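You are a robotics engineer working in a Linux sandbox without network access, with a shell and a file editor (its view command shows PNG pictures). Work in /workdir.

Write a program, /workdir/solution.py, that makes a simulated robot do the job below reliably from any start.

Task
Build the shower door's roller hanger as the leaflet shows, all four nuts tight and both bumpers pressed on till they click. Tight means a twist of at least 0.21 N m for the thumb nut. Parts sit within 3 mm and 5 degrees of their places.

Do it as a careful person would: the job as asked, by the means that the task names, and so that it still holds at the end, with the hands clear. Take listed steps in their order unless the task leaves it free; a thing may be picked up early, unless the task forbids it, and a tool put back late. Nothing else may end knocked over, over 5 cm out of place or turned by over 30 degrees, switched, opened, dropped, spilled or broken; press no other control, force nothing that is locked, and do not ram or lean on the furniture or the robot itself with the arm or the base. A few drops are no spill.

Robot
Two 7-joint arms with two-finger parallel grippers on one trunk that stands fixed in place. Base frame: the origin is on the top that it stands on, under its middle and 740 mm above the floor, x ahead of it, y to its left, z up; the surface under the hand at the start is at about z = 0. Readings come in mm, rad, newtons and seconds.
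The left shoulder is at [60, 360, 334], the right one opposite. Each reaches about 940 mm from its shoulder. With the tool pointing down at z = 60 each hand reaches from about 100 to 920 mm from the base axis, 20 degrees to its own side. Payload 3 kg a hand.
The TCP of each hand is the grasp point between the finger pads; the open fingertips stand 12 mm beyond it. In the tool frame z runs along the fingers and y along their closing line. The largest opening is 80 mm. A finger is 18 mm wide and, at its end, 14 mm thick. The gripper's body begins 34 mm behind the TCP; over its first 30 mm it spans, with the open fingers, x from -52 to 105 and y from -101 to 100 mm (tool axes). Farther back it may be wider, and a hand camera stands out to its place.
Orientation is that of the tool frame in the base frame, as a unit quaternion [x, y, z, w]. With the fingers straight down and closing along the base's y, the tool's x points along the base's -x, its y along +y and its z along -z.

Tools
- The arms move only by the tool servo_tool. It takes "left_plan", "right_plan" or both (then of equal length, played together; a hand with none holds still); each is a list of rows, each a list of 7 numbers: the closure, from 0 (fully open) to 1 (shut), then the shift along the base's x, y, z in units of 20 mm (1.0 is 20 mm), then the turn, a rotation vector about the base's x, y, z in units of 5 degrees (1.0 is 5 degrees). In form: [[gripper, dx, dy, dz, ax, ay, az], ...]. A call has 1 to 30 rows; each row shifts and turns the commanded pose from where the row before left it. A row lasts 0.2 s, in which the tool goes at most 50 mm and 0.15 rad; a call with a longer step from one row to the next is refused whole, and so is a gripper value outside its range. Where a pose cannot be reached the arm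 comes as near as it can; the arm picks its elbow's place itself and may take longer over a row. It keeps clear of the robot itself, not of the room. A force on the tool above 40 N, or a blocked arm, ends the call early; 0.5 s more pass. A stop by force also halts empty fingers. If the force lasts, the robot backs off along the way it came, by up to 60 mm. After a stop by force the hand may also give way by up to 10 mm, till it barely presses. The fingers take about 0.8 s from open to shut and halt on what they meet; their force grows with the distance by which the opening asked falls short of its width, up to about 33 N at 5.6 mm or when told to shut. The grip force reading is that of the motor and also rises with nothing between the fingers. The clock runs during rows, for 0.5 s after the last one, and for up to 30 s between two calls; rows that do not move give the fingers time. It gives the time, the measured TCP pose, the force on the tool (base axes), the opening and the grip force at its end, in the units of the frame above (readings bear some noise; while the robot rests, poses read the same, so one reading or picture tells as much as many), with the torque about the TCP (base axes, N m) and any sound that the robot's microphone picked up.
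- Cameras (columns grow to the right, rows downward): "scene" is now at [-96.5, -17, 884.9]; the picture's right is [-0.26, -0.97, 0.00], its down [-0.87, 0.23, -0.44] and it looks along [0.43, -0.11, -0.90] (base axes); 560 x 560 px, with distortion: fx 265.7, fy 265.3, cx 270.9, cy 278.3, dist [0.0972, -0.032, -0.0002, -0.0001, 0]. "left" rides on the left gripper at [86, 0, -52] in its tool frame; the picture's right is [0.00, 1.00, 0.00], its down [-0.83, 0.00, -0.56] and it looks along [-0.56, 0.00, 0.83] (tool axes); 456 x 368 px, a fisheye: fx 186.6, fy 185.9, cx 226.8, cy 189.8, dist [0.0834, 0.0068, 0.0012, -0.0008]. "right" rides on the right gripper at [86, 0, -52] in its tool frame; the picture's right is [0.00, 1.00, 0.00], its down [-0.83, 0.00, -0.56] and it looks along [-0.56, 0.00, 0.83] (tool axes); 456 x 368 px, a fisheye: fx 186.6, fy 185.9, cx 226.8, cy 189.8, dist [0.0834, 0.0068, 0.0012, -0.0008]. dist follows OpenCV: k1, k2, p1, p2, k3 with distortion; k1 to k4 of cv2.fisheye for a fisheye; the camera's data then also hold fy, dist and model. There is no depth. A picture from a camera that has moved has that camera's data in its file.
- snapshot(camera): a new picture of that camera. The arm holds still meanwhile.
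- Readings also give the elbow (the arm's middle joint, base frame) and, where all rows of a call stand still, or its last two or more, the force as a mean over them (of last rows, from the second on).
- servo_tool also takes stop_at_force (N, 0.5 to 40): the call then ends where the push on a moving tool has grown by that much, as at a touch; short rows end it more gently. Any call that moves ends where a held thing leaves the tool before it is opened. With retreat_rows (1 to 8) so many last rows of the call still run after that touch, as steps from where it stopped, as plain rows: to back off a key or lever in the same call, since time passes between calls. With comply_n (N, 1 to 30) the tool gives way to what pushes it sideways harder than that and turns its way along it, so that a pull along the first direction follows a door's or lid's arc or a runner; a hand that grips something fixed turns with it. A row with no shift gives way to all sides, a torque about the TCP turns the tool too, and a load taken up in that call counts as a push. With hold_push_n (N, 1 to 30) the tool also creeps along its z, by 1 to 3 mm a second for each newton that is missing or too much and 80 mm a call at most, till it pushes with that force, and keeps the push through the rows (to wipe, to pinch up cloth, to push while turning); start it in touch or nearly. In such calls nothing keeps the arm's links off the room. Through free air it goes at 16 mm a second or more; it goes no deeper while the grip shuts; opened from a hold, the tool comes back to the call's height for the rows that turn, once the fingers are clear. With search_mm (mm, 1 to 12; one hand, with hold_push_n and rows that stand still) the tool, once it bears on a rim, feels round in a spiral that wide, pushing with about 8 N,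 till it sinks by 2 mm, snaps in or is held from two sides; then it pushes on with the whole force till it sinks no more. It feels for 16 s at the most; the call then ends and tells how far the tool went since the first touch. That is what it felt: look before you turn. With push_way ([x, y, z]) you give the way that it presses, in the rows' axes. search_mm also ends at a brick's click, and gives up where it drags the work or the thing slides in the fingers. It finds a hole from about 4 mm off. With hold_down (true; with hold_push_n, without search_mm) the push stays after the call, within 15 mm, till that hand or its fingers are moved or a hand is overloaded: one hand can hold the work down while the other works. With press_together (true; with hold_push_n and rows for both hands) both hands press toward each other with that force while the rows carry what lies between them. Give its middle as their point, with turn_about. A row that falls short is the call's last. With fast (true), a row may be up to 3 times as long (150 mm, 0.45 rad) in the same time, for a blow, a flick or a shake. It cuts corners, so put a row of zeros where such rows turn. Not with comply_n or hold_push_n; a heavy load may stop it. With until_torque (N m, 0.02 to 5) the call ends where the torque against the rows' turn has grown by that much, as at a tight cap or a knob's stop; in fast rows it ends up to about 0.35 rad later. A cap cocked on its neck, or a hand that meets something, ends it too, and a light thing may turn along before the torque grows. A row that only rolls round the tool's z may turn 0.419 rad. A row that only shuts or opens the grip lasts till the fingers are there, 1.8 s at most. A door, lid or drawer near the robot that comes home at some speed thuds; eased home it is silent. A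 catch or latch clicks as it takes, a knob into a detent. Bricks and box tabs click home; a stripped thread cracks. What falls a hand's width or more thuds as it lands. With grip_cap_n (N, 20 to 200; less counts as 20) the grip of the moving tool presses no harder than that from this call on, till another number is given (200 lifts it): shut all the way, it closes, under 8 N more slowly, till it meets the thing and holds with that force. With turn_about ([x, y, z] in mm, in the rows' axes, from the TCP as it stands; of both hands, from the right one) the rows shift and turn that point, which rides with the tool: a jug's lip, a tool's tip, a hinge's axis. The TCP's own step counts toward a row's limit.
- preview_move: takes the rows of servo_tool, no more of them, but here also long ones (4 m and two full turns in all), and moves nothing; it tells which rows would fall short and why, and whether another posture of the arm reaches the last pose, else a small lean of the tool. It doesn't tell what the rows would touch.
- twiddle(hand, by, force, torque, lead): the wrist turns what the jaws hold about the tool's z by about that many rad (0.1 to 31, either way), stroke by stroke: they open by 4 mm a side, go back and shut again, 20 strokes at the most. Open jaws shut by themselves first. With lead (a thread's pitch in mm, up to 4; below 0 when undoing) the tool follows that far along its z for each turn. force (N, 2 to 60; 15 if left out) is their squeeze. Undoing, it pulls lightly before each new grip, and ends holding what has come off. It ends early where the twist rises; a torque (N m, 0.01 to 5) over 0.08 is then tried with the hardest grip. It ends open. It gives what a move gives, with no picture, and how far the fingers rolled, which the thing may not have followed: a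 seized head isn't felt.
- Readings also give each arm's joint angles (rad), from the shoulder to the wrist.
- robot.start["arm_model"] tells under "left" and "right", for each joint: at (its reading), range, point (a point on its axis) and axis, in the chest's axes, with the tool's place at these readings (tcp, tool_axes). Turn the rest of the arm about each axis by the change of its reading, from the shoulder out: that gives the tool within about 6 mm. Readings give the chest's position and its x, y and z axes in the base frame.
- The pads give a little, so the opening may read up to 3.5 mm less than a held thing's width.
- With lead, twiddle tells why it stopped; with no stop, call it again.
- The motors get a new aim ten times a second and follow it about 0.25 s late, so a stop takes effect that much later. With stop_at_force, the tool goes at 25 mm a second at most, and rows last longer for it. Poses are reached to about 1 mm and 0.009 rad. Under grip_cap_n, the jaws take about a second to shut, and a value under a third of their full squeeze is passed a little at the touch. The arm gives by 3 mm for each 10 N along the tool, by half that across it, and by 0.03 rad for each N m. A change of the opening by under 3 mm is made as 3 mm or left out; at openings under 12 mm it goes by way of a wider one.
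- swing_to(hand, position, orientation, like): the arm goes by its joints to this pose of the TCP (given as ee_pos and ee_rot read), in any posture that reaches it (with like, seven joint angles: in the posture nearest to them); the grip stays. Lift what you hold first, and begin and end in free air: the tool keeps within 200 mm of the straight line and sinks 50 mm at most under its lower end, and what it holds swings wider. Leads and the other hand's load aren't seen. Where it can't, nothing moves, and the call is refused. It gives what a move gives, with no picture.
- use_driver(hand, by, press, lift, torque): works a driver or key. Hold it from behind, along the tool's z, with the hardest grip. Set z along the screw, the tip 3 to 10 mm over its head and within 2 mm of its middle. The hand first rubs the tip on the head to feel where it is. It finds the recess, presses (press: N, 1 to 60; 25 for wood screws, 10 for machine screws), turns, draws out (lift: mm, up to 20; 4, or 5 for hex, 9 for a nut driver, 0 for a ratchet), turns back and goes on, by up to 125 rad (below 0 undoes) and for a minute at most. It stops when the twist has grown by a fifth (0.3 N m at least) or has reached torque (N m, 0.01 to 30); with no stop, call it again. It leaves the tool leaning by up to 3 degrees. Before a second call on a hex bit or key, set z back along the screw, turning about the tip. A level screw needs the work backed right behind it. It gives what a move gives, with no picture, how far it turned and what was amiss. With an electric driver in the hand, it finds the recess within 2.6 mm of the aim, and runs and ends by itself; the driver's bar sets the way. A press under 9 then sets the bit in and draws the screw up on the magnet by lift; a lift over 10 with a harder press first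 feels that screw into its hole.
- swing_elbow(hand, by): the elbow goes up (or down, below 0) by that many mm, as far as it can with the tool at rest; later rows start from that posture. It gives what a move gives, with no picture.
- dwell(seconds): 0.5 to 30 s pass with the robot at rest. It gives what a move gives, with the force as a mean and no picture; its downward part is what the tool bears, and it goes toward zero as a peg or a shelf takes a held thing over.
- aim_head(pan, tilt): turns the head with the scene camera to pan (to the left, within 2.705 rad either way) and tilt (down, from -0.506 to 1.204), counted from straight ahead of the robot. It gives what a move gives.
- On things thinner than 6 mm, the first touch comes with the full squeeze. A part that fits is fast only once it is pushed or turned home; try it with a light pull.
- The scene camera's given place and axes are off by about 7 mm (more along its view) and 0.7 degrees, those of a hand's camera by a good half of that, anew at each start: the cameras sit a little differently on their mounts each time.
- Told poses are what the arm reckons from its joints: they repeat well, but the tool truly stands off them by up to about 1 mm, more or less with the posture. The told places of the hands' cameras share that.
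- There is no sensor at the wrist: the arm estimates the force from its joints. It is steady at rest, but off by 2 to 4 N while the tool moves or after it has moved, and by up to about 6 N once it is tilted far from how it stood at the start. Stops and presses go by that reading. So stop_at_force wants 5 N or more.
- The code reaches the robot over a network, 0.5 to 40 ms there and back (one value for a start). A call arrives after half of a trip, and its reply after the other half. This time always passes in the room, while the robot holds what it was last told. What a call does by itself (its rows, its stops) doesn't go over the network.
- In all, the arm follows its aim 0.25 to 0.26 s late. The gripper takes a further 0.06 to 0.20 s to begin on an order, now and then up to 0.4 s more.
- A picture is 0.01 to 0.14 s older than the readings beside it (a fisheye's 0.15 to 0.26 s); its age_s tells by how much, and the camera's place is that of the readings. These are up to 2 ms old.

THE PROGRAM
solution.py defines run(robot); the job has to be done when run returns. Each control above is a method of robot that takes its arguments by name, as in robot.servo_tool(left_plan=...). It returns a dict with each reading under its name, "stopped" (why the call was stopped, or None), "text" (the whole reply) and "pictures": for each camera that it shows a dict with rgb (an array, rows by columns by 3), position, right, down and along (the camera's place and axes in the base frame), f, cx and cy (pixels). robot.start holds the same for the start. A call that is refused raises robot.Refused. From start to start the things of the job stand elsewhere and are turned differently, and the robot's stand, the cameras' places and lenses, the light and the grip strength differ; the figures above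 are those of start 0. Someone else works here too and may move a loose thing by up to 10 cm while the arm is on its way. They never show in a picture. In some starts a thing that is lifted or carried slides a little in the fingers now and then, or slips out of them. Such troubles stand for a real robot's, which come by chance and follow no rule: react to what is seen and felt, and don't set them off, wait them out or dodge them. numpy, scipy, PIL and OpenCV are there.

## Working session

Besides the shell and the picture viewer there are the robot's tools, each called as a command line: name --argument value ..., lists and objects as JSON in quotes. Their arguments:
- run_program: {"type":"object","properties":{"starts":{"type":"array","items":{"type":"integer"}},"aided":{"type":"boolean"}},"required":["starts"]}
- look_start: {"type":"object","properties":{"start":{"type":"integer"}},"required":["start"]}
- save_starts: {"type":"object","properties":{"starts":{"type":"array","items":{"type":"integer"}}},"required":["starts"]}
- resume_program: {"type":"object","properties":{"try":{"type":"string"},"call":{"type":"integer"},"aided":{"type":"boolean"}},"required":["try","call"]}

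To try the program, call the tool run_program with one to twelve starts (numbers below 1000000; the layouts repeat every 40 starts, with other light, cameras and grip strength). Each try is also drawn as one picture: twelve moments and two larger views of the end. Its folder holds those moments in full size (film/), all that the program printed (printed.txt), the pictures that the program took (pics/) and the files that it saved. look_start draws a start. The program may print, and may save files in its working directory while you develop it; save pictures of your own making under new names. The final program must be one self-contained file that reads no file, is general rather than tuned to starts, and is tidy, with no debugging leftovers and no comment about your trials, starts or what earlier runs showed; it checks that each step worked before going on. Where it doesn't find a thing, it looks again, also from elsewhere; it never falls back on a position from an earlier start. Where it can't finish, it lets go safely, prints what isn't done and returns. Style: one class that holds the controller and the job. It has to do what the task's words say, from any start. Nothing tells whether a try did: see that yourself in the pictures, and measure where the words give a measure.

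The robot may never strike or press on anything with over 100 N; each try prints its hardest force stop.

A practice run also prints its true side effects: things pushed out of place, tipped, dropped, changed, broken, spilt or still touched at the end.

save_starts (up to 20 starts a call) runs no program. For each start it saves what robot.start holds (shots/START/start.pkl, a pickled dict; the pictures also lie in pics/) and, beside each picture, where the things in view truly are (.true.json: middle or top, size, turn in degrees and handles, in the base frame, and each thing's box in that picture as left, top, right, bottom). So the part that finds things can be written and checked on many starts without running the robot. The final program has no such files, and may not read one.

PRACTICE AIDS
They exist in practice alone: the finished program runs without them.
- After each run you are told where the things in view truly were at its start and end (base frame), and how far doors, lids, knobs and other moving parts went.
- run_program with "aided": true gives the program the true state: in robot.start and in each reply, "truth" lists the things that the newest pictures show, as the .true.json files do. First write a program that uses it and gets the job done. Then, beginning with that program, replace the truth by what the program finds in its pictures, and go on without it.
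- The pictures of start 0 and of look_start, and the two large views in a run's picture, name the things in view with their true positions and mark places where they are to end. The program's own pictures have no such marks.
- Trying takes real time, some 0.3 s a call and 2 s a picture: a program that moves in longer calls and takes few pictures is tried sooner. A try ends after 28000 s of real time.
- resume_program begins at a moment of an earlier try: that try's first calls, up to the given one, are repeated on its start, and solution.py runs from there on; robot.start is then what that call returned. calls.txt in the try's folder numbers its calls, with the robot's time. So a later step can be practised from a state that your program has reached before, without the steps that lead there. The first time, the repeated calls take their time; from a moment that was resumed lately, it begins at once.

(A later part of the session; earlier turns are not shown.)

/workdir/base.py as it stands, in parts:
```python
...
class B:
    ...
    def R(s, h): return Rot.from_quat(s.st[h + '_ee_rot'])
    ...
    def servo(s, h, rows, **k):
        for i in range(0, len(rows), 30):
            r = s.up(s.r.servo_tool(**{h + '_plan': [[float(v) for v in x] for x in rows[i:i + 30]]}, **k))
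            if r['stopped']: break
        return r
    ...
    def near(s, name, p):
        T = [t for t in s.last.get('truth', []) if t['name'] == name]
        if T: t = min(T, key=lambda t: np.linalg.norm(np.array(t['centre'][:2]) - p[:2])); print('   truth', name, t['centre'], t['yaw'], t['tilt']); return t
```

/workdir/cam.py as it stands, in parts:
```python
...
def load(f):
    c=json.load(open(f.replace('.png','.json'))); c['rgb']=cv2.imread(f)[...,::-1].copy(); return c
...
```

resume_program --try "runs/008_start0" --call 89 --aided true

```text
start 0: the program ran to its end; ended at 189 s after 64 calls; force stops 0; side effects: none; picture: runs/010_start0/film.png
truly, at the start (base frame, mm): gasket strip middle [325.0, -281.0, 14.0], turned -91.0 degrees; clamp bar middle [395.0, -283.0, 15.0], turned -91.0 degrees; axle bush middle [465.0, 257.0, 10.0], turned -117.0 degrees; door roller middle [423.0, 183.0, 8.0], turned 113.0 degrees; thick washer middle [435.0, 107.0, 21.0], turned -84.0 degrees; pane sleeve middle [414.0, 282.0, 5.0], turned 167.0 degrees; axle bush middle [237.0, 57.0, 10.0], turned -16.0 degrees; door roller middle [197.0, -107.0, 8.0], turned 2.0 degrees; thick washer middle [441.0, 47.0, 21.0], turned -84.0 degrees; pane sleeve middle [268.0, 146.0, 5.0], turned -109.0 degrees; thumb nut middle [327.0, -389.0, 6.0], turned 104.0 degrees; thumb nut middle [465.0, -104.0, 6.0], turned -98.0 degrees; end bumper middle [201.0, -277.0, 9.0], turned 81.0 degrees; thumb nut middle [206.0, -469.0, 6.0], turned 0.0 degrees; thumb nut middle [110.0, -103.0, 6.0], turned -27.0 degrees; end bumper middle [234.0, -221.0, 9.0], turned 51.0 degrees
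truly, at the end (base frame, mm): gasket strip middle [325.0, -281.0, 14.0], turned -91.0 degrees; clamp bar middle [395.0, -283.0, 15.0], turned -91.0 degrees; axle bush middle [465.0, 257.0, 10.0], turned -117.0 degrees; door roller middle [357.0, 20.0, 19.0], turned 111.0 degrees; thick washer middle [357.0, 20.0, 30.0], turned -85.0 degrees; pane sleeve middle [414.0, 282.0, 5.0], turned 167.0 degrees; door roller middle [197.0, -107.0, 8.0], turned 2.0 degrees; thick washer middle [441.0, 47.0, 21.0], turned -84.0 degrees; pane sleeve middle [268.0, 146.0, 5.0], turned -109.0 degrees; thumb nut middle [327.0, -389.0, 6.0], turned 104.0 degrees; thumb nut middle [357.0, 20.0, 39.0], turned -117.0 degrees; end bumper middle [201.0, -277.0, 9.0], turned 81.0 degrees; thumb nut middle [110.0, -103.0, 6.0], turned -27.0 degrees; end bumper middle [234.0, -221.0, 9.0], turned 51.0 degrees; hanger plate middle [329.0, -49.0, 22.0], turned -91.0 degrees; peg block middle [438.0, 77.0, 12.0], turned -84.0 degrees
-1.1, 0.6, 1.7] T [0.28, -0.24, 0.1] w 26.7 gf 19.0 None [] []
  TWIST 20 [ 0.16 -0.02  0.  ] [-0.4 -0.3  0.7] [356.1  20.6  45.7] [-0.183, 0.606, 0.88, 2.447, -1.049, 0.529, -2.615]
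   truth thumb nut [355.0, 21.0, 39.0] 16.0 0
   truth hanger plate [329.0, -49.0, 22.0] -90.0 0
loaded t 151.2 [356.3  20.9  44.5] F [0.1, 3.4, 0.4] T [-0.13, -0.46, 0.2] w 27.4 gf 18.1 None [] []
  TWIST 20 [-0.07  0.01 -0.04] [3.1 2.9 0.3] [356.3  20.9  44.4] [-0.182, 0.607, 0.876, 2.447, -1.052, 0.527, -2.621]
   truth thumb nut [356.0, 21.0, 39.0] -114.0 0
   truth hanger plate [330.0, -49.0, 22.0] -90.0 0
loaded t 160.6 [356.2  20.8  43.4] F [2.5, 1.2, 0.9] T [0.23, -0.26, 0.11] w 27.4 gf 20.3 None [] []
  TWIST 20 [0.12 0.   0.04] [3.8 1.  0.2] [356.1  20.6  43.4] [-0.178, 0.609, 0.873, 2.445, -1.063, 0.525, -2.609]
   truth thumb nut [357.0, 20.0, 39.0] -116.0 0
   truth hanger plate [329.0, -49.0, 22.0] -91.0 0
loaded t 166.2 [356.   21.1  43.1] F [0.8, 2.8, 0.1] T [0.12, -0.3, 0.15] w 27.4 gf 18.4 None [] []
  TWIST 20 [0.04 0.   0.02] [3.  3.2 0.5] [356.   21.1  43. ] [-0.173, 0.607, 0.867, 2.447, -1.061, 0.52, -2.601]
   truth thumb nut [357.0, 20.0, 39.0] -116.0 0
   truth hanger plate [329.0, -49.0, 22.0] -91.0 0
loaded t 171.8 [356.3  20.8  42.7] F [2.3, 0.2, 2.2] T [0.37, -0.24, 0.24] w 27.4 gf 19.3 None [] []
  TWIST 20 [ 0.03 -0.01  0.  ] [3.9 1.8 0.1] [356.3  20.8  42.6] [-0.173, 0.609, 0.866, 2.445, -1.056, 0.522, -2.613]
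   truth thumb nut [357.0, 20.0, 39.0] -116.0 0
   truth hanger plate [329.0, -49.0, 22.0] -91.0 0
loaded t 177.5 [356.   20.9  42.3] F [-0.6, 2.1, 0.1] T [0.13, -0.41, 0.15] w 27.3 gf 25.7 None [] []
  TWIST 27 [-0.09 -0.18 -0.07] [ 1.2  3.  -1.6] [354.7  20.3  42.3] [-0.164, 0.606, 0.86, 2.445, -1.058, 0.52, -2.601]
   truth thumb nut [357.0, 20.0, 39.0] -116.0 0
   truth hanger plate [329.0, -49.0, 22.0] -91.0 0
loaded t 182.7 [356.3  20.9  42.8] F [1.2, 2.5, 0.2] T [0.09, -0.16, 0.18] w 27.1 gf 33.1 None [] []
  TWIST 200 [-0.01  0.09  0.11] [2.7 2.1 1.6] [354.9  20.4  42.8] [-0.164, 0.604, 0.86, 2.447, -1.054, 0.52, -2.609]
   truth thumb nut [357.0, 20.0, 39.0] -117.0 0
   truth hanger plate [329.0, -49.0, 22.0] -91.0 0
loaded t 187.7 [356.3  21.3  42.9] F [0.5, 5.0, -0.2] T [-0.1, -0.46, 0.15] w 27.1 gf 32.9 None [] []
  TWIST 200 [ 0.01 -0.1   0.13] [1.4 3.4 0.1] [355.   20.4  42.6] [-0.164, 0.602, 0.86, 2.449, -1.051, 0.517, -2.608]
   truth thumb nut [357.0, 20.0, 39.0] -117.0 0
   truth hanger plate [329.0, -49.0, 22.0] -91.0 0
```

```bash
cd /workdir; grep -v "^go" $(ls -d runs/*/ | tail -1)printed.txt | cut -c1-170
```

```text
loaded t 85.8 [354.9  20.9  53.7] F [-5.9, 3.0, -0.3] T [0.01, -0.39, 0.24] w 26.7 gf 20.5 None [] []
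  TWIST 20 [ 0.09 -0.31  0.07] [-6.9  1.9 -1.4] [354.9  20.9  53.6] [-0.318, 0.684, 1.012, 2.445, -1.138, 0.623, -2.557]
loaded t 95.7 [354.9  20.6  52.4] F [-5.2, 3.3, -0.7] T [0.24, -0.11, 0.0] w 26.7 gf 18.8 None [] []
  TWIST 20 [ 0.01 -0.01  0.03] [-3.6  2.5 -0.4] [355.   20.6  52.4] [-0.269, 0.642, 0.967, 2.449, -1.101, 0.585, -2.594]
loaded t 105.0 [354.9  20.8  51. ] F [-3.3, 2.4, -0.8] T [-0.11, 0.03, 0.22] w 26.7 gf 19.0 None [] []
  TWIST 20 [-0.05 -0.04  0.07] [-5.   1.9  1.1] [355.   20.8  51. ] [-0.234, 0.618, 0.932, 2.452, -1.073, 0.557, -2.608]
loaded t 114.3 [354.9  20.7  49.6] F [-6.1, 1.6, -0.9] T [0.17, -0.34, 0.11] w 26.7 gf 18.8 None [] []
  TWIST 20 [ 0.06 -0.04  0.  ] [-4.6  1.7 -0.2] [354.9  20.6  49.6] [-0.213, 0.607, 0.911, 2.452, -1.061, 0.545, -2.611]
loaded t 123.6 [354.9  20.7  48.7] F [-4.6, 3.6, 5.2] T [0.02, -0.17, 0.19] w 26.7 gf 19.2 None [] []
  TWIST 20 [-0.04  0.19  0.02] [-3.2  3.2  2.8] [354.9  20.7  48.7] [-0.187, 0.593, 0.887, 2.454, -1.038, 0.525, -2.628]
loaded t 132.8 [355.1  20.8  46.6] F [-2.8, 2.7, 0.2] T [-0.32, -0.28, 0.19] w 26.7 gf 18.8 None [] []
  TWIST 20 [-0.04  0.06 -0.03] [-0.9  0.9  0.2] [355.1  20.8  46.6] [-0.185, 0.6, 0.883, 2.45, -1.042, 0.529, -2.618]
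   truth thumb nut [355.0, 21.0, 40.0] -44.0 0
   truth hanger plate [330.0, -49.0, 22.0] -90.0 0
loaded t 141.8 [355.1  20.9  45.5] F [-1.1, 0.6, 1.7] T [0.28, -0.24, 0.1] w 26.7 gf 19.0 None [] []
  TWIST 20 [ 0.16 -0.02  0.  ] [-0.4 -0.3  0.7] [356.1  20.6  45.7] [-0.183, 0.606, 0.88, 2.447, -1.049, 0.529, -2.615]
   truth thumb nut [355.0, 21.0, 39.0] 16.0 0
   truth hanger plate [329.0, -49.0, 22.0] -90.0 0
loaded t 151.2 [356.3  20.9  44.5] F [0.1, 3.4, 0.4] T [-0.13, -0.46, 0.2] w 27.4 gf 18.1 None [] []
  TWIST 20 [-0.07  0.01 -0.04] [3.1 2.9 0.3] [356.3  20.9  44.4] [-0.182, 0.607, 0.876, 2.447, -1.052, 0.527, -2.621]
   truth thumb nut [356.0, 21.0, 39.0] -114.0 0
   truth hanger plate [330.0, -49.0, 22.0] -90.0 0
loaded t 160.6 [356.2  20.8  43.4] F [2.5, 1.2, 0.9] T [0.23, -0.26, 0.11] w 27.4 gf 20.3 None [] []
  TWIST 20 [0.12 0.   0.04] [3.8 1.  0.2] [356.1  20.6  43.4] [-0.178, 0.609, 0.873, 2.445, -1.063, 0.525, -2.609]
   truth thumb nut [357.0, 20.0, 39.0] -116.0 0
   truth hanger plate [329.0, -49.0, 22.0] -91.0 0
loaded t 166.2 [356.   21.1  43.1] F [0.8, 2.8, 0.1] T [0.12, -0.3, 0.15] w 27.4 gf 18.4 None [] []
  TWIST 20 [0.04 0.   0.02] [3.  3.2 0.5] [356.   21.1  43. ] [-0.173, 0.607, 0.867, 2.447, -1.061, 0.52, -2.601]
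   truth thumb nut [357.0, 20.0, 39.0] -116.0 0
   truth hanger plate [329.0, -49.0, 22.0] -91.0 0
loaded t 171.8 [356.3  20.8  42.7] F [2.3, 0.2, 2.2] T [0.37, -0.24, 0.24] w 27.4 gf 19.3 None [] []
  TWIST 20 [ 0.03 -0.01  0.  ] [3.9 1.8 0.1] [356.3  20.8  42.6] [-0.173, 0.609, 0.866, 2.445, -1.056, 0.522, -2.613]
   truth thumb nut [357.0, 20.0, 39.0] -116.0 0
   truth hanger plate [329.0, -49.0, 22.0] -91.0 0
loaded t 177.5 [356.   20.9  42.3] F [-0.6, 2.1, 0.1] T [0.13, -0.41, 0.15] w 27.3 gf 25.7 None [] []
  TWIST 27 [-0.09 -0.18 -0.07] [ 1.2  3.  -1.6] [354.7  20.3  42.3] [-0.164, 0.606, 0.86, 2.445, -1.058, 0.52, -2.601]
   truth thumb nut [357.0, 20.0, 39.0] -116.0 0
   truth hanger plate [329.0, -49.0, 22.0] -91.0 0
loaded t 182.7 [356.3  20.9  42.8] F [1.2, 2.5, 0.2] T [0.09, -0.16, 0.18] w 27.1 gf 33.1 None [] []
  TWIST 200 [-0.01  0.09  0.11] [2.7 2.1 1.6] [354.9  20.4  42.8] [-0.164, 0.604, 0.86, 2.447, -1.054, 0.52, -2.609]
   truth thumb nut [357.0, 20.0, 39.0] -117.0 0
   truth hanger plate [329.0, -49.0, 22.0] -91.0 0
loaded t 187.7 [356.3  21.3  42.9] F [0.5, 5.0, -0.2] T [-0.1, -0.46, 0.15] w 27.1 gf 32.9 None [] []
  TWIST 200 [ 0.01 -0.1   0.13] [1.4 3.4 0.1] [355.   20.4  42.6] [-0.164, 0.602, 0.86, 2.449, -1.051, 0.517, -2.608]
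   truth thumb nut [357.0, 20.0, 39.0] -117.0 0
   truth hanger plate [329.0, -49.0, 22.0] -91.0 0
```

```bash
cd /workdir; tail -3 runs/010_start0/calls.txt; cat > ex6.py <<'E'
def run(robot):
    b = B(robot); h='left'; S=[355.6,20]
    b.g[h]=1-35/80
    def roll(a,step,**k):
        n=int(np.ceil(abs(a)/step)); d=a/n; R0=b.R(h); T0=np.array(b.st['left_ft_torque'])
        r=b.servo(h,[[b.g[h],0,0,0,0,0,np.degrees(d)/5]]*n,**k)
        print('roll',a,k,'went',(b.R(h)*R0.inv()).as_rotvec()[2].round(3),'STOP' if r['stopped'] else '-',(r['left_ft_torque']-T0).round(2),r['left_gripper_width'],r['left_grasp_force'],r['t'])
    def truth():
        r=robot.snapshot(camera=h); b.last=r; b.near('thumb nut',S); b.near('hanger plate',S)
    roll(4.5,.41); b.servo(h,[[b.g[h],0,0,.25,0,0,0]])
    for t in (.1,.15,.2,.2): roll(-.2,.04,until_torque=t)
    for cap in (20,200):
        for t in (.15,.2,.25,.3,.35,.4,.5,.6):
            b.g[h]=1; b.servo(h,[[1,0,0,0,0,0,0]],grip_cap_n=cap)
            roll(-.2,.04,until_torque=t)
            b.g[h]=1-33/80; b.servo(h,[[b.g[h],0,0,0,0,0,0]])
        truth()
    for t in (.1,.15,.2,.25,.3,.35,.4,.5):
        b.g[h]=1; b.servo(h,[[1,0,0,0,0,0,0]])
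        roll(.12,.02,until_torque=t); s=b.last['stopped']
        b.g[h]=1-33/80; b.servo(h,[[b.g[h],0,0,0,0,0,0]]); truth()
        if not s: break
E
cat base.py ex6.py > solution.py
```

```text
151 187.7 s servo_tool
152 188.8 s servo_tool
153 188.8 s snapshot
```

resume_program --try "runs/010_start0" --call 153 --aided true

```text
start 0: the program ran to its end; ended at 284 s after 88 calls; force stops 0; side effects: none; picture: runs/011_start0/film.png
truly, at the start (base frame, mm): gasket strip middle [325.0, -281.0, 14.0], turned -91.0 degrees; clamp bar middle [395.0, -283.0, 15.0], turned -91.0 degrees; axle bush middle [465.0, 257.0, 10.0], turned -117.0 degrees; door roller middle [423.0, 183.0, 8.0], turned 113.0 degrees; thick washer middle [435.0, 107.0, 21.0], turned -84.0 degrees; pane sleeve middle [414.0, 282.0, 5.0], turned 167.0 degrees; axle bush middle [237.0, 57.0, 10.0], turned -16.0 degrees; door roller middle [197.0, -107.0, 8.0], turned 2.0 degrees; thick washer middle [441.0, 47.0, 21.0], turned -84.0 degrees; pane sleeve middle [268.0, 146.0, 5.0], turned -109.0 degrees; thumb nut middle [327.0, -389.0, 6.0], turned 104.0 degrees; thumb nut middle [465.0, -104.0, 6.0], turned -98.0 degrees; end bumper middle [201.0, -277.0, 9.0], turned 81.0 degrees; thumb nut middle [206.0, -469.0, 6.0], turned 0.0 degrees; thumb nut middle [110.0, -103.0, 6.0], turned -27.0 degrees; end bumper middle [234.0, -221.0, 9.0], turned 51.0 degrees
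truly, at the end (base frame, mm): gasket strip middle [325.0, -281.0, 14.0], turned -91.0 degrees; clamp bar middle [395.0, -283.0, 15.0], turned -91.0 degrees; door roller middle [355.0, 21.0, 19.0], turned 112.0 degrees; thick washer middle [356.0, 21.0, 30.0], turned -85.0 degrees; pane sleeve middle [414.0, 282.0, 5.0], turned 167.0 degrees; door roller middle [197.0, -107.0, 8.0], turned 2.0 degrees; thick washer middle [441.0, 47.0, 21.0], turned -84.0 degrees; pane sleeve middle [268.0, 146.0, 5.0], turned -109.0 degrees; thumb nut middle [327.0, -389.0, 6.0], turned 104.0 degrees; thumb nut middle [356.0, 21.0, 39.0], turned -116.0 degrees; end bumper middle [201.0, -277.0, 9.0], turned 81.0 degrees; thumb nut middle [110.0, -103.0, 6.0], turned -27.0 degrees; end bumper middle [234.0, -221.0, 9.0], turned 51.0 degrees; hanger plate middle [328.0, -49.0, 22.0], turned -91.0 degrees; peg block middle [438.0, 77.0, 12.0], turned -84.0 degrees; leaflet middle [661.0, 6.0, 133.0], turned -93.0 degrees
1.1
roll -0.2 {'until_torque': 0.5} went -0.191 - [-0.18  0.04  0.24] 27.1 18.9 224.6
roll -0.2 {'until_torque': 0.6} went -0.194 - [ 0.21 -0.27  0.05] 27.3 18.4 228.2
   truth thumb nut [357.0, 20.0, 39.0] -117.0 0
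   truth hanger plate [329.0, -49.0, 22.0] -91.0 0
roll -0.2 {'until_torque': 0.15} went -0.18 STOP [ 0.25  0.02 -0.15] 26.6 32.9 232.3
roll -0.2 {'until_torque': 0.2} went -0.016 STOP [-0.36 -0.13 -0.15] 26.6 33.2 235.2
roll -0.2 {'until_torque': 0.25} went -0.023 STOP [ 0.09 -0.04 -0.07] 26.6 32.6 238.7
roll -0.2 {'until_torque': 0.3} went -0.006 STOP [-0.01 -0.01 -0.04] 26.6 32.8 241.4
roll -0.2 {'until_torque': 0.35} went -0.007 STOP [ 0.04  0.18 -0.07] 26.6 33.4 244.1
roll -0.2 {'until_torque': 0.4} went -0.194 - [ 0.09 -0.32 -0.06] 27.1 32.8 248.3
roll -0.2 {'until_torque': 0.5} went -0.195 - [ 0.13  0.01 -0.05] 26.7 33.0 252.2
roll -0.2 {'until_torque': 0.6} went -0.185 - [-0.17  0.39  0.36] 26.7 33.3 256.4
   truth thumb nut [356.0, 21.0, 39.0] -118.0 0
   truth hanger plate [329.0, -49.0, 22.0] -91.0 0
roll 0.12 {'until_torque': 0.1} went 0.108 STOP [-0.12 -0.05  0.26] 26.6 33.3 261.0
   truth thumb nut [356.0, 21.0, 39.0] -117.0 0
   truth hanger plate [328.0, -49.0, 22.0] -91.0 0
roll 0.12 {'until_torque': 0.15} went 0.013 STOP [ 0.08 -0.01  0.25] 26.6 32.6 263.8
   truth thumb nut [356.0, 21.0, 39.0] -117.0 0
   truth hanger plate [328.0, -49.0, 22.0] -91.0 0
roll 0.12 {'until_torque': 0.2} went 0.013 STOP [ 0.08 -0.06  0.03] 26.6 33.1 266.6
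   truth thumb nut [356.0, 21.0, 39.0] -117.0 0
   truth hanger plate [328.0, -49.0, 22.0] -91.0 0
roll 0.12 {'until_torque': 0.25} went 0.012 STOP [-0.17 -0.05  0.17] 26.6 33.2 269.6
   truth thumb nut [356.0, 21.0, 39.0] -117.0 0
   truth hanger plate [328.0, -49.0, 22.0] -91.0 0
roll 0.12 {'until_torque': 0.3} went 0.033 STOP [ 0.07 -0.29 -0.01] 26.6 33.5 272.6
   truth thumb nut [356.0, 21.0, 39.0] -117.0 0
   truth hanger plate [328.0, -49.0, 22.0] -91.0 0
roll 0.12 {'until_torque': 0.35} went 0.009 STOP [0.08 0.07 0.02] 26.6 32.7 276.0
   truth thumb nut [356.0, 21.0, 39.0] -117.0 0
   truth hanger plate [328.0, -49.0, 22.0] -91.0 0
roll 0.12 {'until_torque': 0.4} went 0.009 STOP [ 0.23 -0.21 -0.03] 26.6 33.0 279.3
   truth thumb nut [356.0, 21.0, 39.0] -117.0 0
   truth hanger plate [328.0, -49.0, 22.0] -91.0 0
roll 0.12 {'until_torque': 0.5} went 0.111 - [-0.4   0.09 -0.39] 27.0 33.0 283.2
   truth thumb nut [356.0, 21.0, 39.0] -116.0 0
   truth hanger plate [328.0, -49.0, 22.0] -91.0 0
```

```bash
cd /workdir; grep -v "^go" $(ls -d runs/*/ | tail -1)printed.txt | cut -c1-170
```

```text
roll 4.5 {} went -1.772 - [ 0.13 -0.16  0.07] 35.2 0.1 191.5
roll -0.2 {'until_torque': 0.1} went -0.153 STOP [0.07 0.05 0.13] 35.2 0.0 194.1
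roll -0.2 {'until_torque': 0.15} went -0.2 - [-0.31  0.01  0.02] 35.2 0.1 196.0
roll -0.2 {'until_torque': 0.2} went -0.199 - [ 0.04 -0.02 -0.24] 35.2 0.0 197.5
roll -0.2 {'until_torque': 0.2} went -0.179 STOP [0.09 0.02 0.19] 35.2 0.0 199.7
roll -0.2 {'until_torque': 0.15} went -0.022 STOP [-0.07  0.01 -0.03] 27.4 19.1 201.7
roll -0.2 {'until_torque': 0.2} went -0.2 - [ 0.2  -0.02  0.02] 27.0 18.3 206.1
roll -0.2 {'until_torque': 0.25} went -0.097 STOP [-0.26  0.    0.  ] 26.8 18.2 209.7
roll -0.2 {'until_torque': 0.3} went -0.052 STOP [ 0.07 -0.4   0.  ] 26.8 19.8 212.6
roll -0.2 {'until_torque': 0.35} went -0.196 - [-0.32  0.33  0.05] 27.4 20.7 217.1
roll -0.2 {'until_torque': 0.4} went -0.204 - [ 0.01  0.35 -0.08] 26.8 19.3 221.1
roll -0.2 {'until_torque': 0.5} went -0.191 - [-0.18  0.04  0.24] 27.1 18.9 224.6
roll -0.2 {'until_torque': 0.6} went -0.194 - [ 0.21 -0.27  0.05] 27.3 18.4 228.2
   truth thumb nut [357.0, 20.0, 39.0] -117.0 0
   truth hanger plate [329.0, -49.0, 22.0] -91.0 0
roll -0.2 {'until_torque': 0.15} went -0.18 STOP [ 0.25  0.02 -0.15] 26.6 32.9 232.3
roll -0.2 {'until_torque': 0.2} went -0.016 STOP [-0.36 -0.13 -0.15] 26.6 33.2 235.2
roll -0.2 {'until_torque': 0.25} went -0.023 STOP [ 0.09 -0.04 -0.07] 26.6 32.6 238.7
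roll -0.2 {'until_torque': 0.3} went -0.006 STOP [-0.01 -0.01 -0.04] 26.6 32.8 241.4
roll -0.2 {'until_torque': 0.35} went -0.007 STOP [ 0.04  0.18 -0.07] 26.6 33.4 244.1
roll -0.2 {'until_torque': 0.4} went -0.194 - [ 0.09 -0.32 -0.06] 27.1 32.8 248.3
roll -0.2 {'until_torque': 0.5} went -0.195 - [ 0.13  0.01 -0.05] 26.7 33.0 252.2
roll -0.2 {'until_torque': 0.6} went -0.185 - [-0.17  0.39  0.36] 26.7 33.3 256.4
   truth thumb nut [356.0, 21.0, 39.0] -118.0 0
   truth hanger plate [329.0, -49.0, 22.0] -91.0 0
roll 0.12 {'until_torque': 0.1} went 0.108 STOP [-0.12 -0.05  0.26] 26.6 33.3 261.0
   truth thumb nut [356.0, 21.0, 39.0] -117.0 0
   truth hanger plate [328.0, -49.0, 22.0] -91.0 0
roll 0.12 {'until_torque': 0.15} went 0.013 STOP [ 0.08 -0.01  0.25] 26.6 32.6 263.8
   truth thumb nut [356.0, 21.0, 39.0] -117.0 0
   truth hanger plate [328.0, -49.0, 22.0] -91.0 0
roll 0.12 {'until_torque': 0.2} went 0.013 STOP [ 0.08 -0.06  0.03] 26.6 33.1 266.6
   truth thumb nut [356.0, 21.0, 39.0] -117.0 0
   truth hanger plate [328.0, -49.0, 22.0] -91.0 0
roll 0.12 {'until_torque': 0.25} went 0.012 STOP [-0.17 -0.05  0.17] 26.6 33.2 269.6
   truth thumb nut [356.0, 21.0, 39.0] -117.0 0
   truth hanger plate [328.0, -49.0, 22.0] -91.0 0
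roll 0.12 {'until_torque': 0.3} went 0.033 STOP [ 0.07 -0.29 -0.01] 26.6 33.5 272.6
   truth thumb nut [356.0, 21.0, 39.0] -117.0 0
   truth hanger plate [328.0, -49.0, 22.0] -91.0 0
roll 0.12 {'until_torque': 0.35} went 0.009 STOP [0.08 0.07 0.02] 26.6 32.7 276.0
   truth thumb nut [356.0, 21.0, 39.0] -117.0 0
   truth hanger plate [328.0, -49.0, 22.0] -91.0 0
roll 0.12 {'until_torque': 0.4} went 0.009 STOP [ 0.23 -0.21 -0.03] 26.6 33.0 279.3
   truth thumb nut [356.0, 21.0, 39.0] -117.0 0
   truth hanger plate [328.0, -49.0, 22.0] -91.0 0
roll 0.12 {'until_torque': 0.5} went 0.111 - [-0.4   0.09 -0.39] 27.0 33.0 283.2
   truth thumb nut [356.0, 21.0, 39.0] -116.0 0
   truth hanger plate [328.0, -49.0, 22.0] -91.0 0
```

```bash
mkdir -p /workdir/src; cd /workdir; cat > src/a_head.py <<'E'
"""Builds the shower door's roller hanger: bushes, rollers, washers and nuts on the axle studs;
gasket, sleeves, clamp bar and nuts on the clamp studs; a bumper on each pin.

Lengths are in mm and angles in rad. A tool pose is (x, y, z, yaw, lean): the fingers close along
a level line that yaw turns about the vertical, and lean tips the tool about that line (above 0:
the hand camera goes up). Yaw is not wrapped, so it also tells how far the wrist is wound.
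"""
from types import SimpleNamespace

import cv2
import numpy as np
from scipy.optimize import least_squares, minimize
from scipy.spatial.transform import Rotation

DEG = np.pi / 180
TAU = 2 * np.pi
UP = np.array([0.0, 0.0, 1.0])
HANDS = ("left", "right")

PLATE = SimpleNamespace(half=(56.0, 120.0), corner=14.5, top=8.0, under=3.5)
LEAFLET = SimpleNamespace(half=(97.0, 210.0), top=266.0, foot=9.0, slope=58.4 * DEG)

TRAVEL_Z = 90.0
LOOK_BACK = 45.0
ROBOT_MARGIN = 12.0


def unit(v):
    return v / np.maximum(np.linalg.norm(v, axis=-1, keepdims=True), 1e-9)


def wrap(angle, period=TAU):
    return (angle + period / 2) % period - period / 2


def heading(yaw):
    return np.array([np.cos(yaw), np.sin(yaw), 0.0])


def turned(yaw):
    return Rotation.from_rotvec(yaw * UP).as_matrix()


def tool_axes(poses):
    """The tool's axes, as the columns of a matrix, for one pose or many."""
    poses = np.asarray(poses, float)
    cy, sy, cl, sl = np.cos(poses[..., 3]), np.sin(poses[..., 3]), np.cos(poses[..., 4]), np.sin(poses[..., 4])
    x = np.stack([-cy * cl, -sy * cl, sl], -1)
    y = np.stack([-sy, cy, 0 * cy], -1)
    return np.stack([x, y, np.cross(x, y)], -1)


def shifted(poses, offset):
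    poses = np.array(poses, float)
    poses[..., :3] += offset
    return poses


def backed(poses, distance):
    return shifted(poses, -tool_axes(poses)[..., 2] * np.asarray(distance)[..., None])


def raised(poses, height):
    """Backed along the fingers till the TCP is at least that high."""
    poses = np.asarray(poses, float)
    return backed(poses, np.maximum(height - poses[..., 2], 0) / np.cos(poses[..., 4]))


def prism(place, yaw, half, radius, top):
    """An upright obstacle: a rectangle of these half sizes, grown by the radius."""
    return np.array([place[0], place[1], yaw, half[0], half[1], radius, top], float)


def prism_distance(points, prisms):
    """From each point to each prism; the prisms' index comes last."""
    x, y, yaw, half_x, half_y, radius, top = np.asarray(prisms, float).reshape(-1, 7).T
    dx, dy = points[..., :1] - x, points[..., 1:2] - y
    along = np.maximum(np.abs(dx * np.cos(yaw) + dy * np.sin(yaw)) - half_x, 0)
    across = np.maximum(np.abs(dy * np.cos(yaw) - dx * np.sin(yaw)) - half_y, 0)
    side, above = np.hypot(along, across) - radius, points[..., 2:] - top
    return np.hypot(np.maximum(side, 0), np.maximum(above, 0)) + np.minimum(np.maximum(side, above), 0)


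def hand_spheres(opening):
    """Spheres (x, y, z, radius) in the tool frame that fill the fingers, hand, camera and wrist."""
    pad = opening / 2
    half = [(x, pad + y, 9, 3) for x in (-6, 0, 6) for y in (3, 11)]
    half += [(0, pad + 9, -1, 9), (0, pad + 12, -13, 11), (0, pad + 15, -25, 12)]
    half += [(x, y, -50, 16) for x in (-10, 10) for y in (14, 38, 62, 85)]
    half += [(0, y, -80, 29) for y in (15, 45, 73)]
    half += [(-44, y, z, 9) for y in (7, 22) for z in (-54, -80)]
    whole = half + [(x, -y, z, r) for x, y, z, r in half]
    whole += [(92, 0, -64, 19), (60, 0, -82, 9), (45, 45, -135, 28), (0, 0, -145, 46), (0, 0, -190, 48), (0, 0, -235, 50)]
    return np.array(whole, float)


E
cat > src/b_motion.py <<'E'
class HangerBuilder:
    """The controller and the job."""

    def __init__(self, robot):
        self.robot = robot
        self.reading = dict(robot.start)
        self.chest = np.array(robot.start["chest position"], float)
        self.arm = {hand: SimpleNamespace(**{key: np.array(value) for key, value in model.items()})
                    for hand, model in robot.start["arm_model"].items()}
        self.closure = dict.fromkeys(HANDS, 0.0)
        self.mount_error = {camera: np.zeros(6) for camera in (*HANDS, "scene")}
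        self.plate = {}
        self.leaflet = None
        self.things = []
        self.stands = []
        self.sounds = ""

    # ------------------------------------------------------------------ readings and rows

    def call(self, control, **arguments):
        reply = getattr(self.robot, control)(**arguments)
        self.reading.update(reply)
        return reply

    def joints(self, hand):
        return np.array(self.reading[hand + "_joint angles"], float)

    def opening(self, hand):
        return float(self.reading[hand + "_gripper_width"])

    def axes(self, hand):
        return Rotation.from_quat(self.reading[hand + "_ee_rot"]).as_matrix()

    def pose(self, hand):
        axes, q = self.axes(hand), self.joints(hand)
        wound = self.sense(hand) * (q[0] + q[2] - q[4] * np.cos(q[5]) - q[6])
        yaw = wound + wrap(np.arctan2(-axes[0, 1], axes[1, 1]) - wound)
        return np.array([*self.reading[hand + "_ee_pos"], yaw, np.arctan2(axes[2, 0], -axes[2, 2])])

    def row(self, hand, shift=(0, 0, 0), turn=(0, 0, 0)):
        return [self.closure[hand], *(float(v) / 20 for v in shift), *(float(v) / (5 * DEG) for v in turn)]

    def rows_through(self, hand, poses):
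        places = np.vstack([self.pose(hand)[:3], poses[:, :3]])
        turns = Rotation.from_matrix(np.concatenate([self.axes(hand)[None], tool_axes(poses)]))
        return [self.row(hand, shift, turn)
                for shift, turn in zip(np.diff(places, axis=0), (turns[1:] * turns[:-1].inv()).as_rotvec())]

    def play(self, hand, rows, **options):
        for first in range(0, len(rows), 30):
            reply = self.call("servo_tool", **{hand + "_plan": rows[first:first + 30]}, **options)
            if reply["stopped"]:
                break
        return reply

    def path(self, hand, stops, step, turn, start=None):
        """Poses from stop to stop; long legs arc round the shoulder instead of cutting by it."""
        centre = self.shoulder(hand)[:2]
        start = self.pose(hand) if start is None else start
        poses = []
        for stop in stops:
            ends = np.array([start, stop], float)
            radius = np.linalg.norm(ends[:, :2] - centre, axis=1)
            bearing = np.arctan2(ends[:, 1] - centre[1], ends[:, 0] - centre[0])
            length = np.linalg.norm(ends[1, :3] - ends[0, :3])
            arcs = np.linalg.norm(ends[1, :2] - ends[0, :2]) > 120
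            if arcs:
                length = np.linalg.norm([np.ptp(radius), np.ptp(bearing) * radius.max(), np.ptp(ends[:, 2])])
            count = int(max(1, np.ceil(length / step), np.ceil(np.linalg.norm(ends[1, 3:] - ends[0, 3:]) / turn)))
            leg = np.linspace(*ends, count + 1)[1:]
            if arcs:
                radius, bearing = np.linspace(*radius, count + 1)[1:], np.linspace(*bearing, count + 1)[1:]
                leg[:, :2] = centre + radius[:, None] * np.c_[np.cos(bearing), np.sin(bearing)]
            poses.append(leg)
            start = ends[1]
        return np.vstack(poses)

    def glide(self, hand, *stops, step=45.0, still=0, **options):
        rows = self.rows_through(hand, self.path(hand, stops, step, 0.13))
        return self.play(hand, rows + [self.row(hand)] * still, **options)

    def set_opening(self, hand, opening):
        self.closure[hand] = float(np.clip(1 - opening / 80, 0, 1))

    def grip(self, hand, opening, **options):
        self.set_opening(hand, opening)
        return self.play(hand, [self.row(hand)], **options)

    # ------------------------------------------------------------------ kinematics and clearance

    def shoulder(self, hand):
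        return self.arm[hand].point[0] + self.chest

    def sense(self, hand):
        return np.sign(self.arm[hand].axis[0][2])

    def bearing(self, hand, places):
        offset = np.asarray(places, float)[..., :2] - self.shoulder(hand)[:2]
        return np.arctan2(offset[..., 1], offset[..., 0])

    def forward(self, hand, q):
        """For many postures: points on the joints' axes, those axes, the TCP and the tool's axes."""
        arm = self.arm[hand]
        turn, shift = np.tile(np.eye(3), (len(q), 1, 1)), np.tile(self.chest, (len(q), 1))
        points, axes = [], []
        for point, axis, angle in zip(arm.point, unit(arm.axis), (q - arm.at).T):
            points.append(turn @ point + shift)
            axes.append(turn @ axis)
            turn = turn @ Rotation.from_rotvec(angle[:, None] * axis).as_matrix()
            shift = points[-1] - turn @ point
        return np.stack(points, 1), np.stack(axes, 1), turn @ arm.tcp + shift, turn @ arm.tool_axes.T

    def posture(self, hand, poses):
        """Joint angles with the elbow on top, and how far they stay from their limits (below 0: out of reach)."""
        axes, sense = tool_axes(poses), self.sense(hand)
        bearing = self.bearing(hand, poses[:, :3] - 200 * axes[..., 2])
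        q = np.tile([0, 0.4, 0, 2.1, 0, 0.8, 0], (len(poses), 1))
        q[:, 0], q[:, 6] = sense * bearing, sense * (bearing - poses[:, 3])
        for _ in range(20):
            points, spins, tcp, now = self.forward(hand, q)
            turn = Rotation.from_matrix(axes @ now.transpose(0, 2, 1)).as_rotvec()
            error = np.hstack([(poses[:, :3] - tcp) / 300, turn])
            jacobian = np.concatenate([np.cross(spins, tcp[:, None] - points) / 300, spins], 2)
            jacobian[:, 2] = 0
            normal = jacobian.transpose(0, 2, 1) @ jacobian + 2e-3 * np.eye(6)
            change = (jacobian @ np.linalg.solve(normal, error[..., None]))[..., 0]
            q += change / np.maximum(1, np.abs(change).max(1, keepdims=True) / 0.5)
        low, high = self.arm[hand].range.T
        slack = np.minimum(q - low, high - q)
        slack[:, 3] = np.minimum(slack[:, 3], q[:, 3] - 0.65)
        return q, np.where(np.linalg.norm(error, axis=1) < 0.01, slack.min(1), -1.0)

    def arm_spheres(self, hand, q):
        """Spheres that fill the upper arm (the first seven) and the forearm, for many postures."""
        points, axes, _, _ = self.forward(hand, q)
        shoulder, upper, elbow, wrist, flange = (points[:, i] for i in (1, 2, 3, 4, 6))
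        fore = elbow + (wrist - elbow) - axes[:, 4] * np.sum((wrist - elbow) * axes[:, 4], -1, keepdims=True)
        centres = [shoulder + side * axes[:, 1] for side in (-70, 0, 70)]
        centres += [shoulder + share * (upper - shoulder) for share in (0.25, 0.5, 0.75, 1.0)]
        centres += [elbow + side * axes[:, 3] for side in (-55, 55)]
        centres += [fore + share * (wrist - fore) for share in (0.0, 0.25, 0.5, 0.75, 1.0)]
        centres += [wrist + side * axes[:, 5] for side in (-55, 55)]
        return np.stack(centres, 1), np.array([60.0] * 14 + [48.0] * 2)

    def robot_prisms(self):
        prisms = [prism((0, 0), 0, (0, 0), 50, 45), prism((10, 0), 0, (40, 20), 5, 110),
                  prism((-20, 0), 0, (10, 0), 22, 900)]
        for hand in HANDS:
            foot = self.shoulder(hand)
            prisms += [prism(foot, 0, (0, 0), 58, 390), prism(foot - [40, 0, 0], 0, (40, 0), 72, 80),
                       prism(foot - [70, 0, 0], 0, (65, 74), 20, 18)]
        return prisms

    def leaflet_distance(self, points):
        x, y, yaw = self.leaflet
        foot = np.array([x, y, LEAFLET.foot])
        outline = prism(foot + LEAFLET.half[0] * heading(yaw), yaw, LEAFLET.half, 0, LEAFLET.top)
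        normal = np.cos(LEAFLET.slope) * UP - np.sin(LEAFLET.slope) * heading(yaw)
        return np.maximum(prism_distance(points, outline)[..., 0], (points - foot) @ normal)

    def clearance(self, hand, poses, opening, prisms=()):
        """For each pose: the joints' slack and the gaps to the robot itself, the leaflet and the given things."""
        q, slack = self.posture(hand, poses)
        spheres = hand_spheres(opening)
        centres = poses[:, None, :3] + spheres[:, :3] @ tool_axes(poses).transpose(0, 2, 1)
        arm, arm_radii = self.arm_spheres(hand, q)
        moving, radii = np.concatenate([centres, arm[:, 7:]], 1), np.r_[spheres[:, 3], arm_radii[7:]]
        other = HANDS[hand == "left"]
        parked, parked_radii = self.arm_spheres(other, self.joints(other)[None])
        to_parked = np.linalg.norm(moving[:, :, None] - parked[0], axis=-1) - parked_radii
        to_robot = np.minimum(to_parked.min(-1), prism_distance(moving, self.robot_prisms()).min(-1)) - radii
        to_own = np.linalg.norm(centres[:, :, None] - arm[:, None, :7], axis=-1).min(-1) - 60 - spheres[:, 3]
        to_things = moving[..., 2] + np.where(radii < 10, 20, 0)
        if len(prisms):
            to_things = np.minimum(to_things, prism_distance(moving, prisms).min(-1))
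        to_leaflet = self.leaflet_distance(moving) - radii if self.leaflet is not None else np.full_like(to_robot, 99)
        return SimpleNamespace(slack=slack, robot=np.minimum(to_robot.min(1), to_own.min(1)),
                               leaflet=to_leaflet.min(1), things=(to_things - radii).min(1))

    def reachable(self, hand, stops):
        """Whether the robot itself finds that the arm can follow these stops from where it is."""
        for coarse in (1.0, 1.5, 2.5):
            poses = self.path(hand, stops, 70 * coarse, 0.45 * coarse)
            if len(poses) <= 30:
                break
        try:
            return "fall short" not in self.robot.preview_move(**{hand + "_plan": self.rows_through(hand, poses)})["text"]
        except self.robot.Refused:
            return False

E
python3 - <<'E'
import sys,pickle,json,time,numpy as np
exec(open('/workdir/src/a_head.py').read()+open('/workdir/src/b_motion.py').read())
np.set_printoptions(suppress=True,precision=2,linewidth=150)
class R: start=pickle.load(open('/workdir/shots/0/start.pkl','rb'))
b=HangerBuilder(R)
for h in HANDS:
    p=b.pose(h); print(p,b.posture(h,p[None]))
P=np.array([[400,520,15,0,l*DEG] for l in (-60,-30,0,30,60)]+[[355,20,50,-3.4,0],[864,315,60,0,0],[214.7,-245,59.9,-84*DEG,0],[194.7,-268.5,38.8,-129*DEG,0]])
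t=time.time(); print(b.posture('left',P)); print(b.clearance('left',P,80)); print(time.time()-t)
t=time.time(); b.clearance('left',np.repeat(P,30,0),80); print(time.time()-t)
E
```

```text
[644.3  54.8 289.4   0.    0. ] (array([[0.48, 0.37, 0.  , 1.67, 0.  , 1.1 , 0.48]]), array([1.02]))
[ 476.9 -296.1  261.3   -0.     0. ] (array([[ 0.15, -0.28,  0.  ,  2.58,  0.  ,  0.85,  0.15]]), array([0.46]))
(array([[-0.68,  0.44,  0.  ,  2.77,  2.49,  1.11, -3.2 ],
       [-0.43,  0.37,  0.  ,  2.59,  2.52,  0.36, -2.93],
       [-0.44,  0.36,  0.  ,  2.74,  0.  ,  0.05, -0.44],
       [-0.38,  0.45,  0.  ,  2.41, -0.26,  0.79, -0.15],
       [-0.3 ,  0.73,  0.  ,  2.01, -0.27,  1.43, -0.12],
       [ 0.86,  0.33,  0.  ,  2.54,  0.  ,  0.27, -2.54],
       [ 0.06,  1.41,  0.  ,  0.47,  0.  ,  1.26,  0.06],
       [ 1.32,  0.63,  0.  ,  1.92,  0.  ,  0.59, -0.15],
       [ 1.36,  0.72,  0.  ,  1.82,  0.  ,  0.6 , -0.89]]), array([ 0.26,  0.34,  0.3 ,  0.62,  1.  ,  0.5 , -0.18,  1.09,  1.01]))
namespace(slack=array([ 0.26,  0.34,  0.3 ,  0.62,  1.  ,  0.5 , -0.18,  1.09,  1.01]), robot=array([ 97.93, 166.06, 161.92, 191.  , 192.51, 156.07, 211.82,  40.27,  29.18]), leaflet=array([99., 99., 99., 99., 99., 99., 99., 99., 99.]), things=array([-51.67,   5.43,  17.  ,  15.26,  10.5 ,  52.  ,  62.  ,  61.9 ,  40.8 ]))
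0.018343210220336914
0.09744501113891602
```

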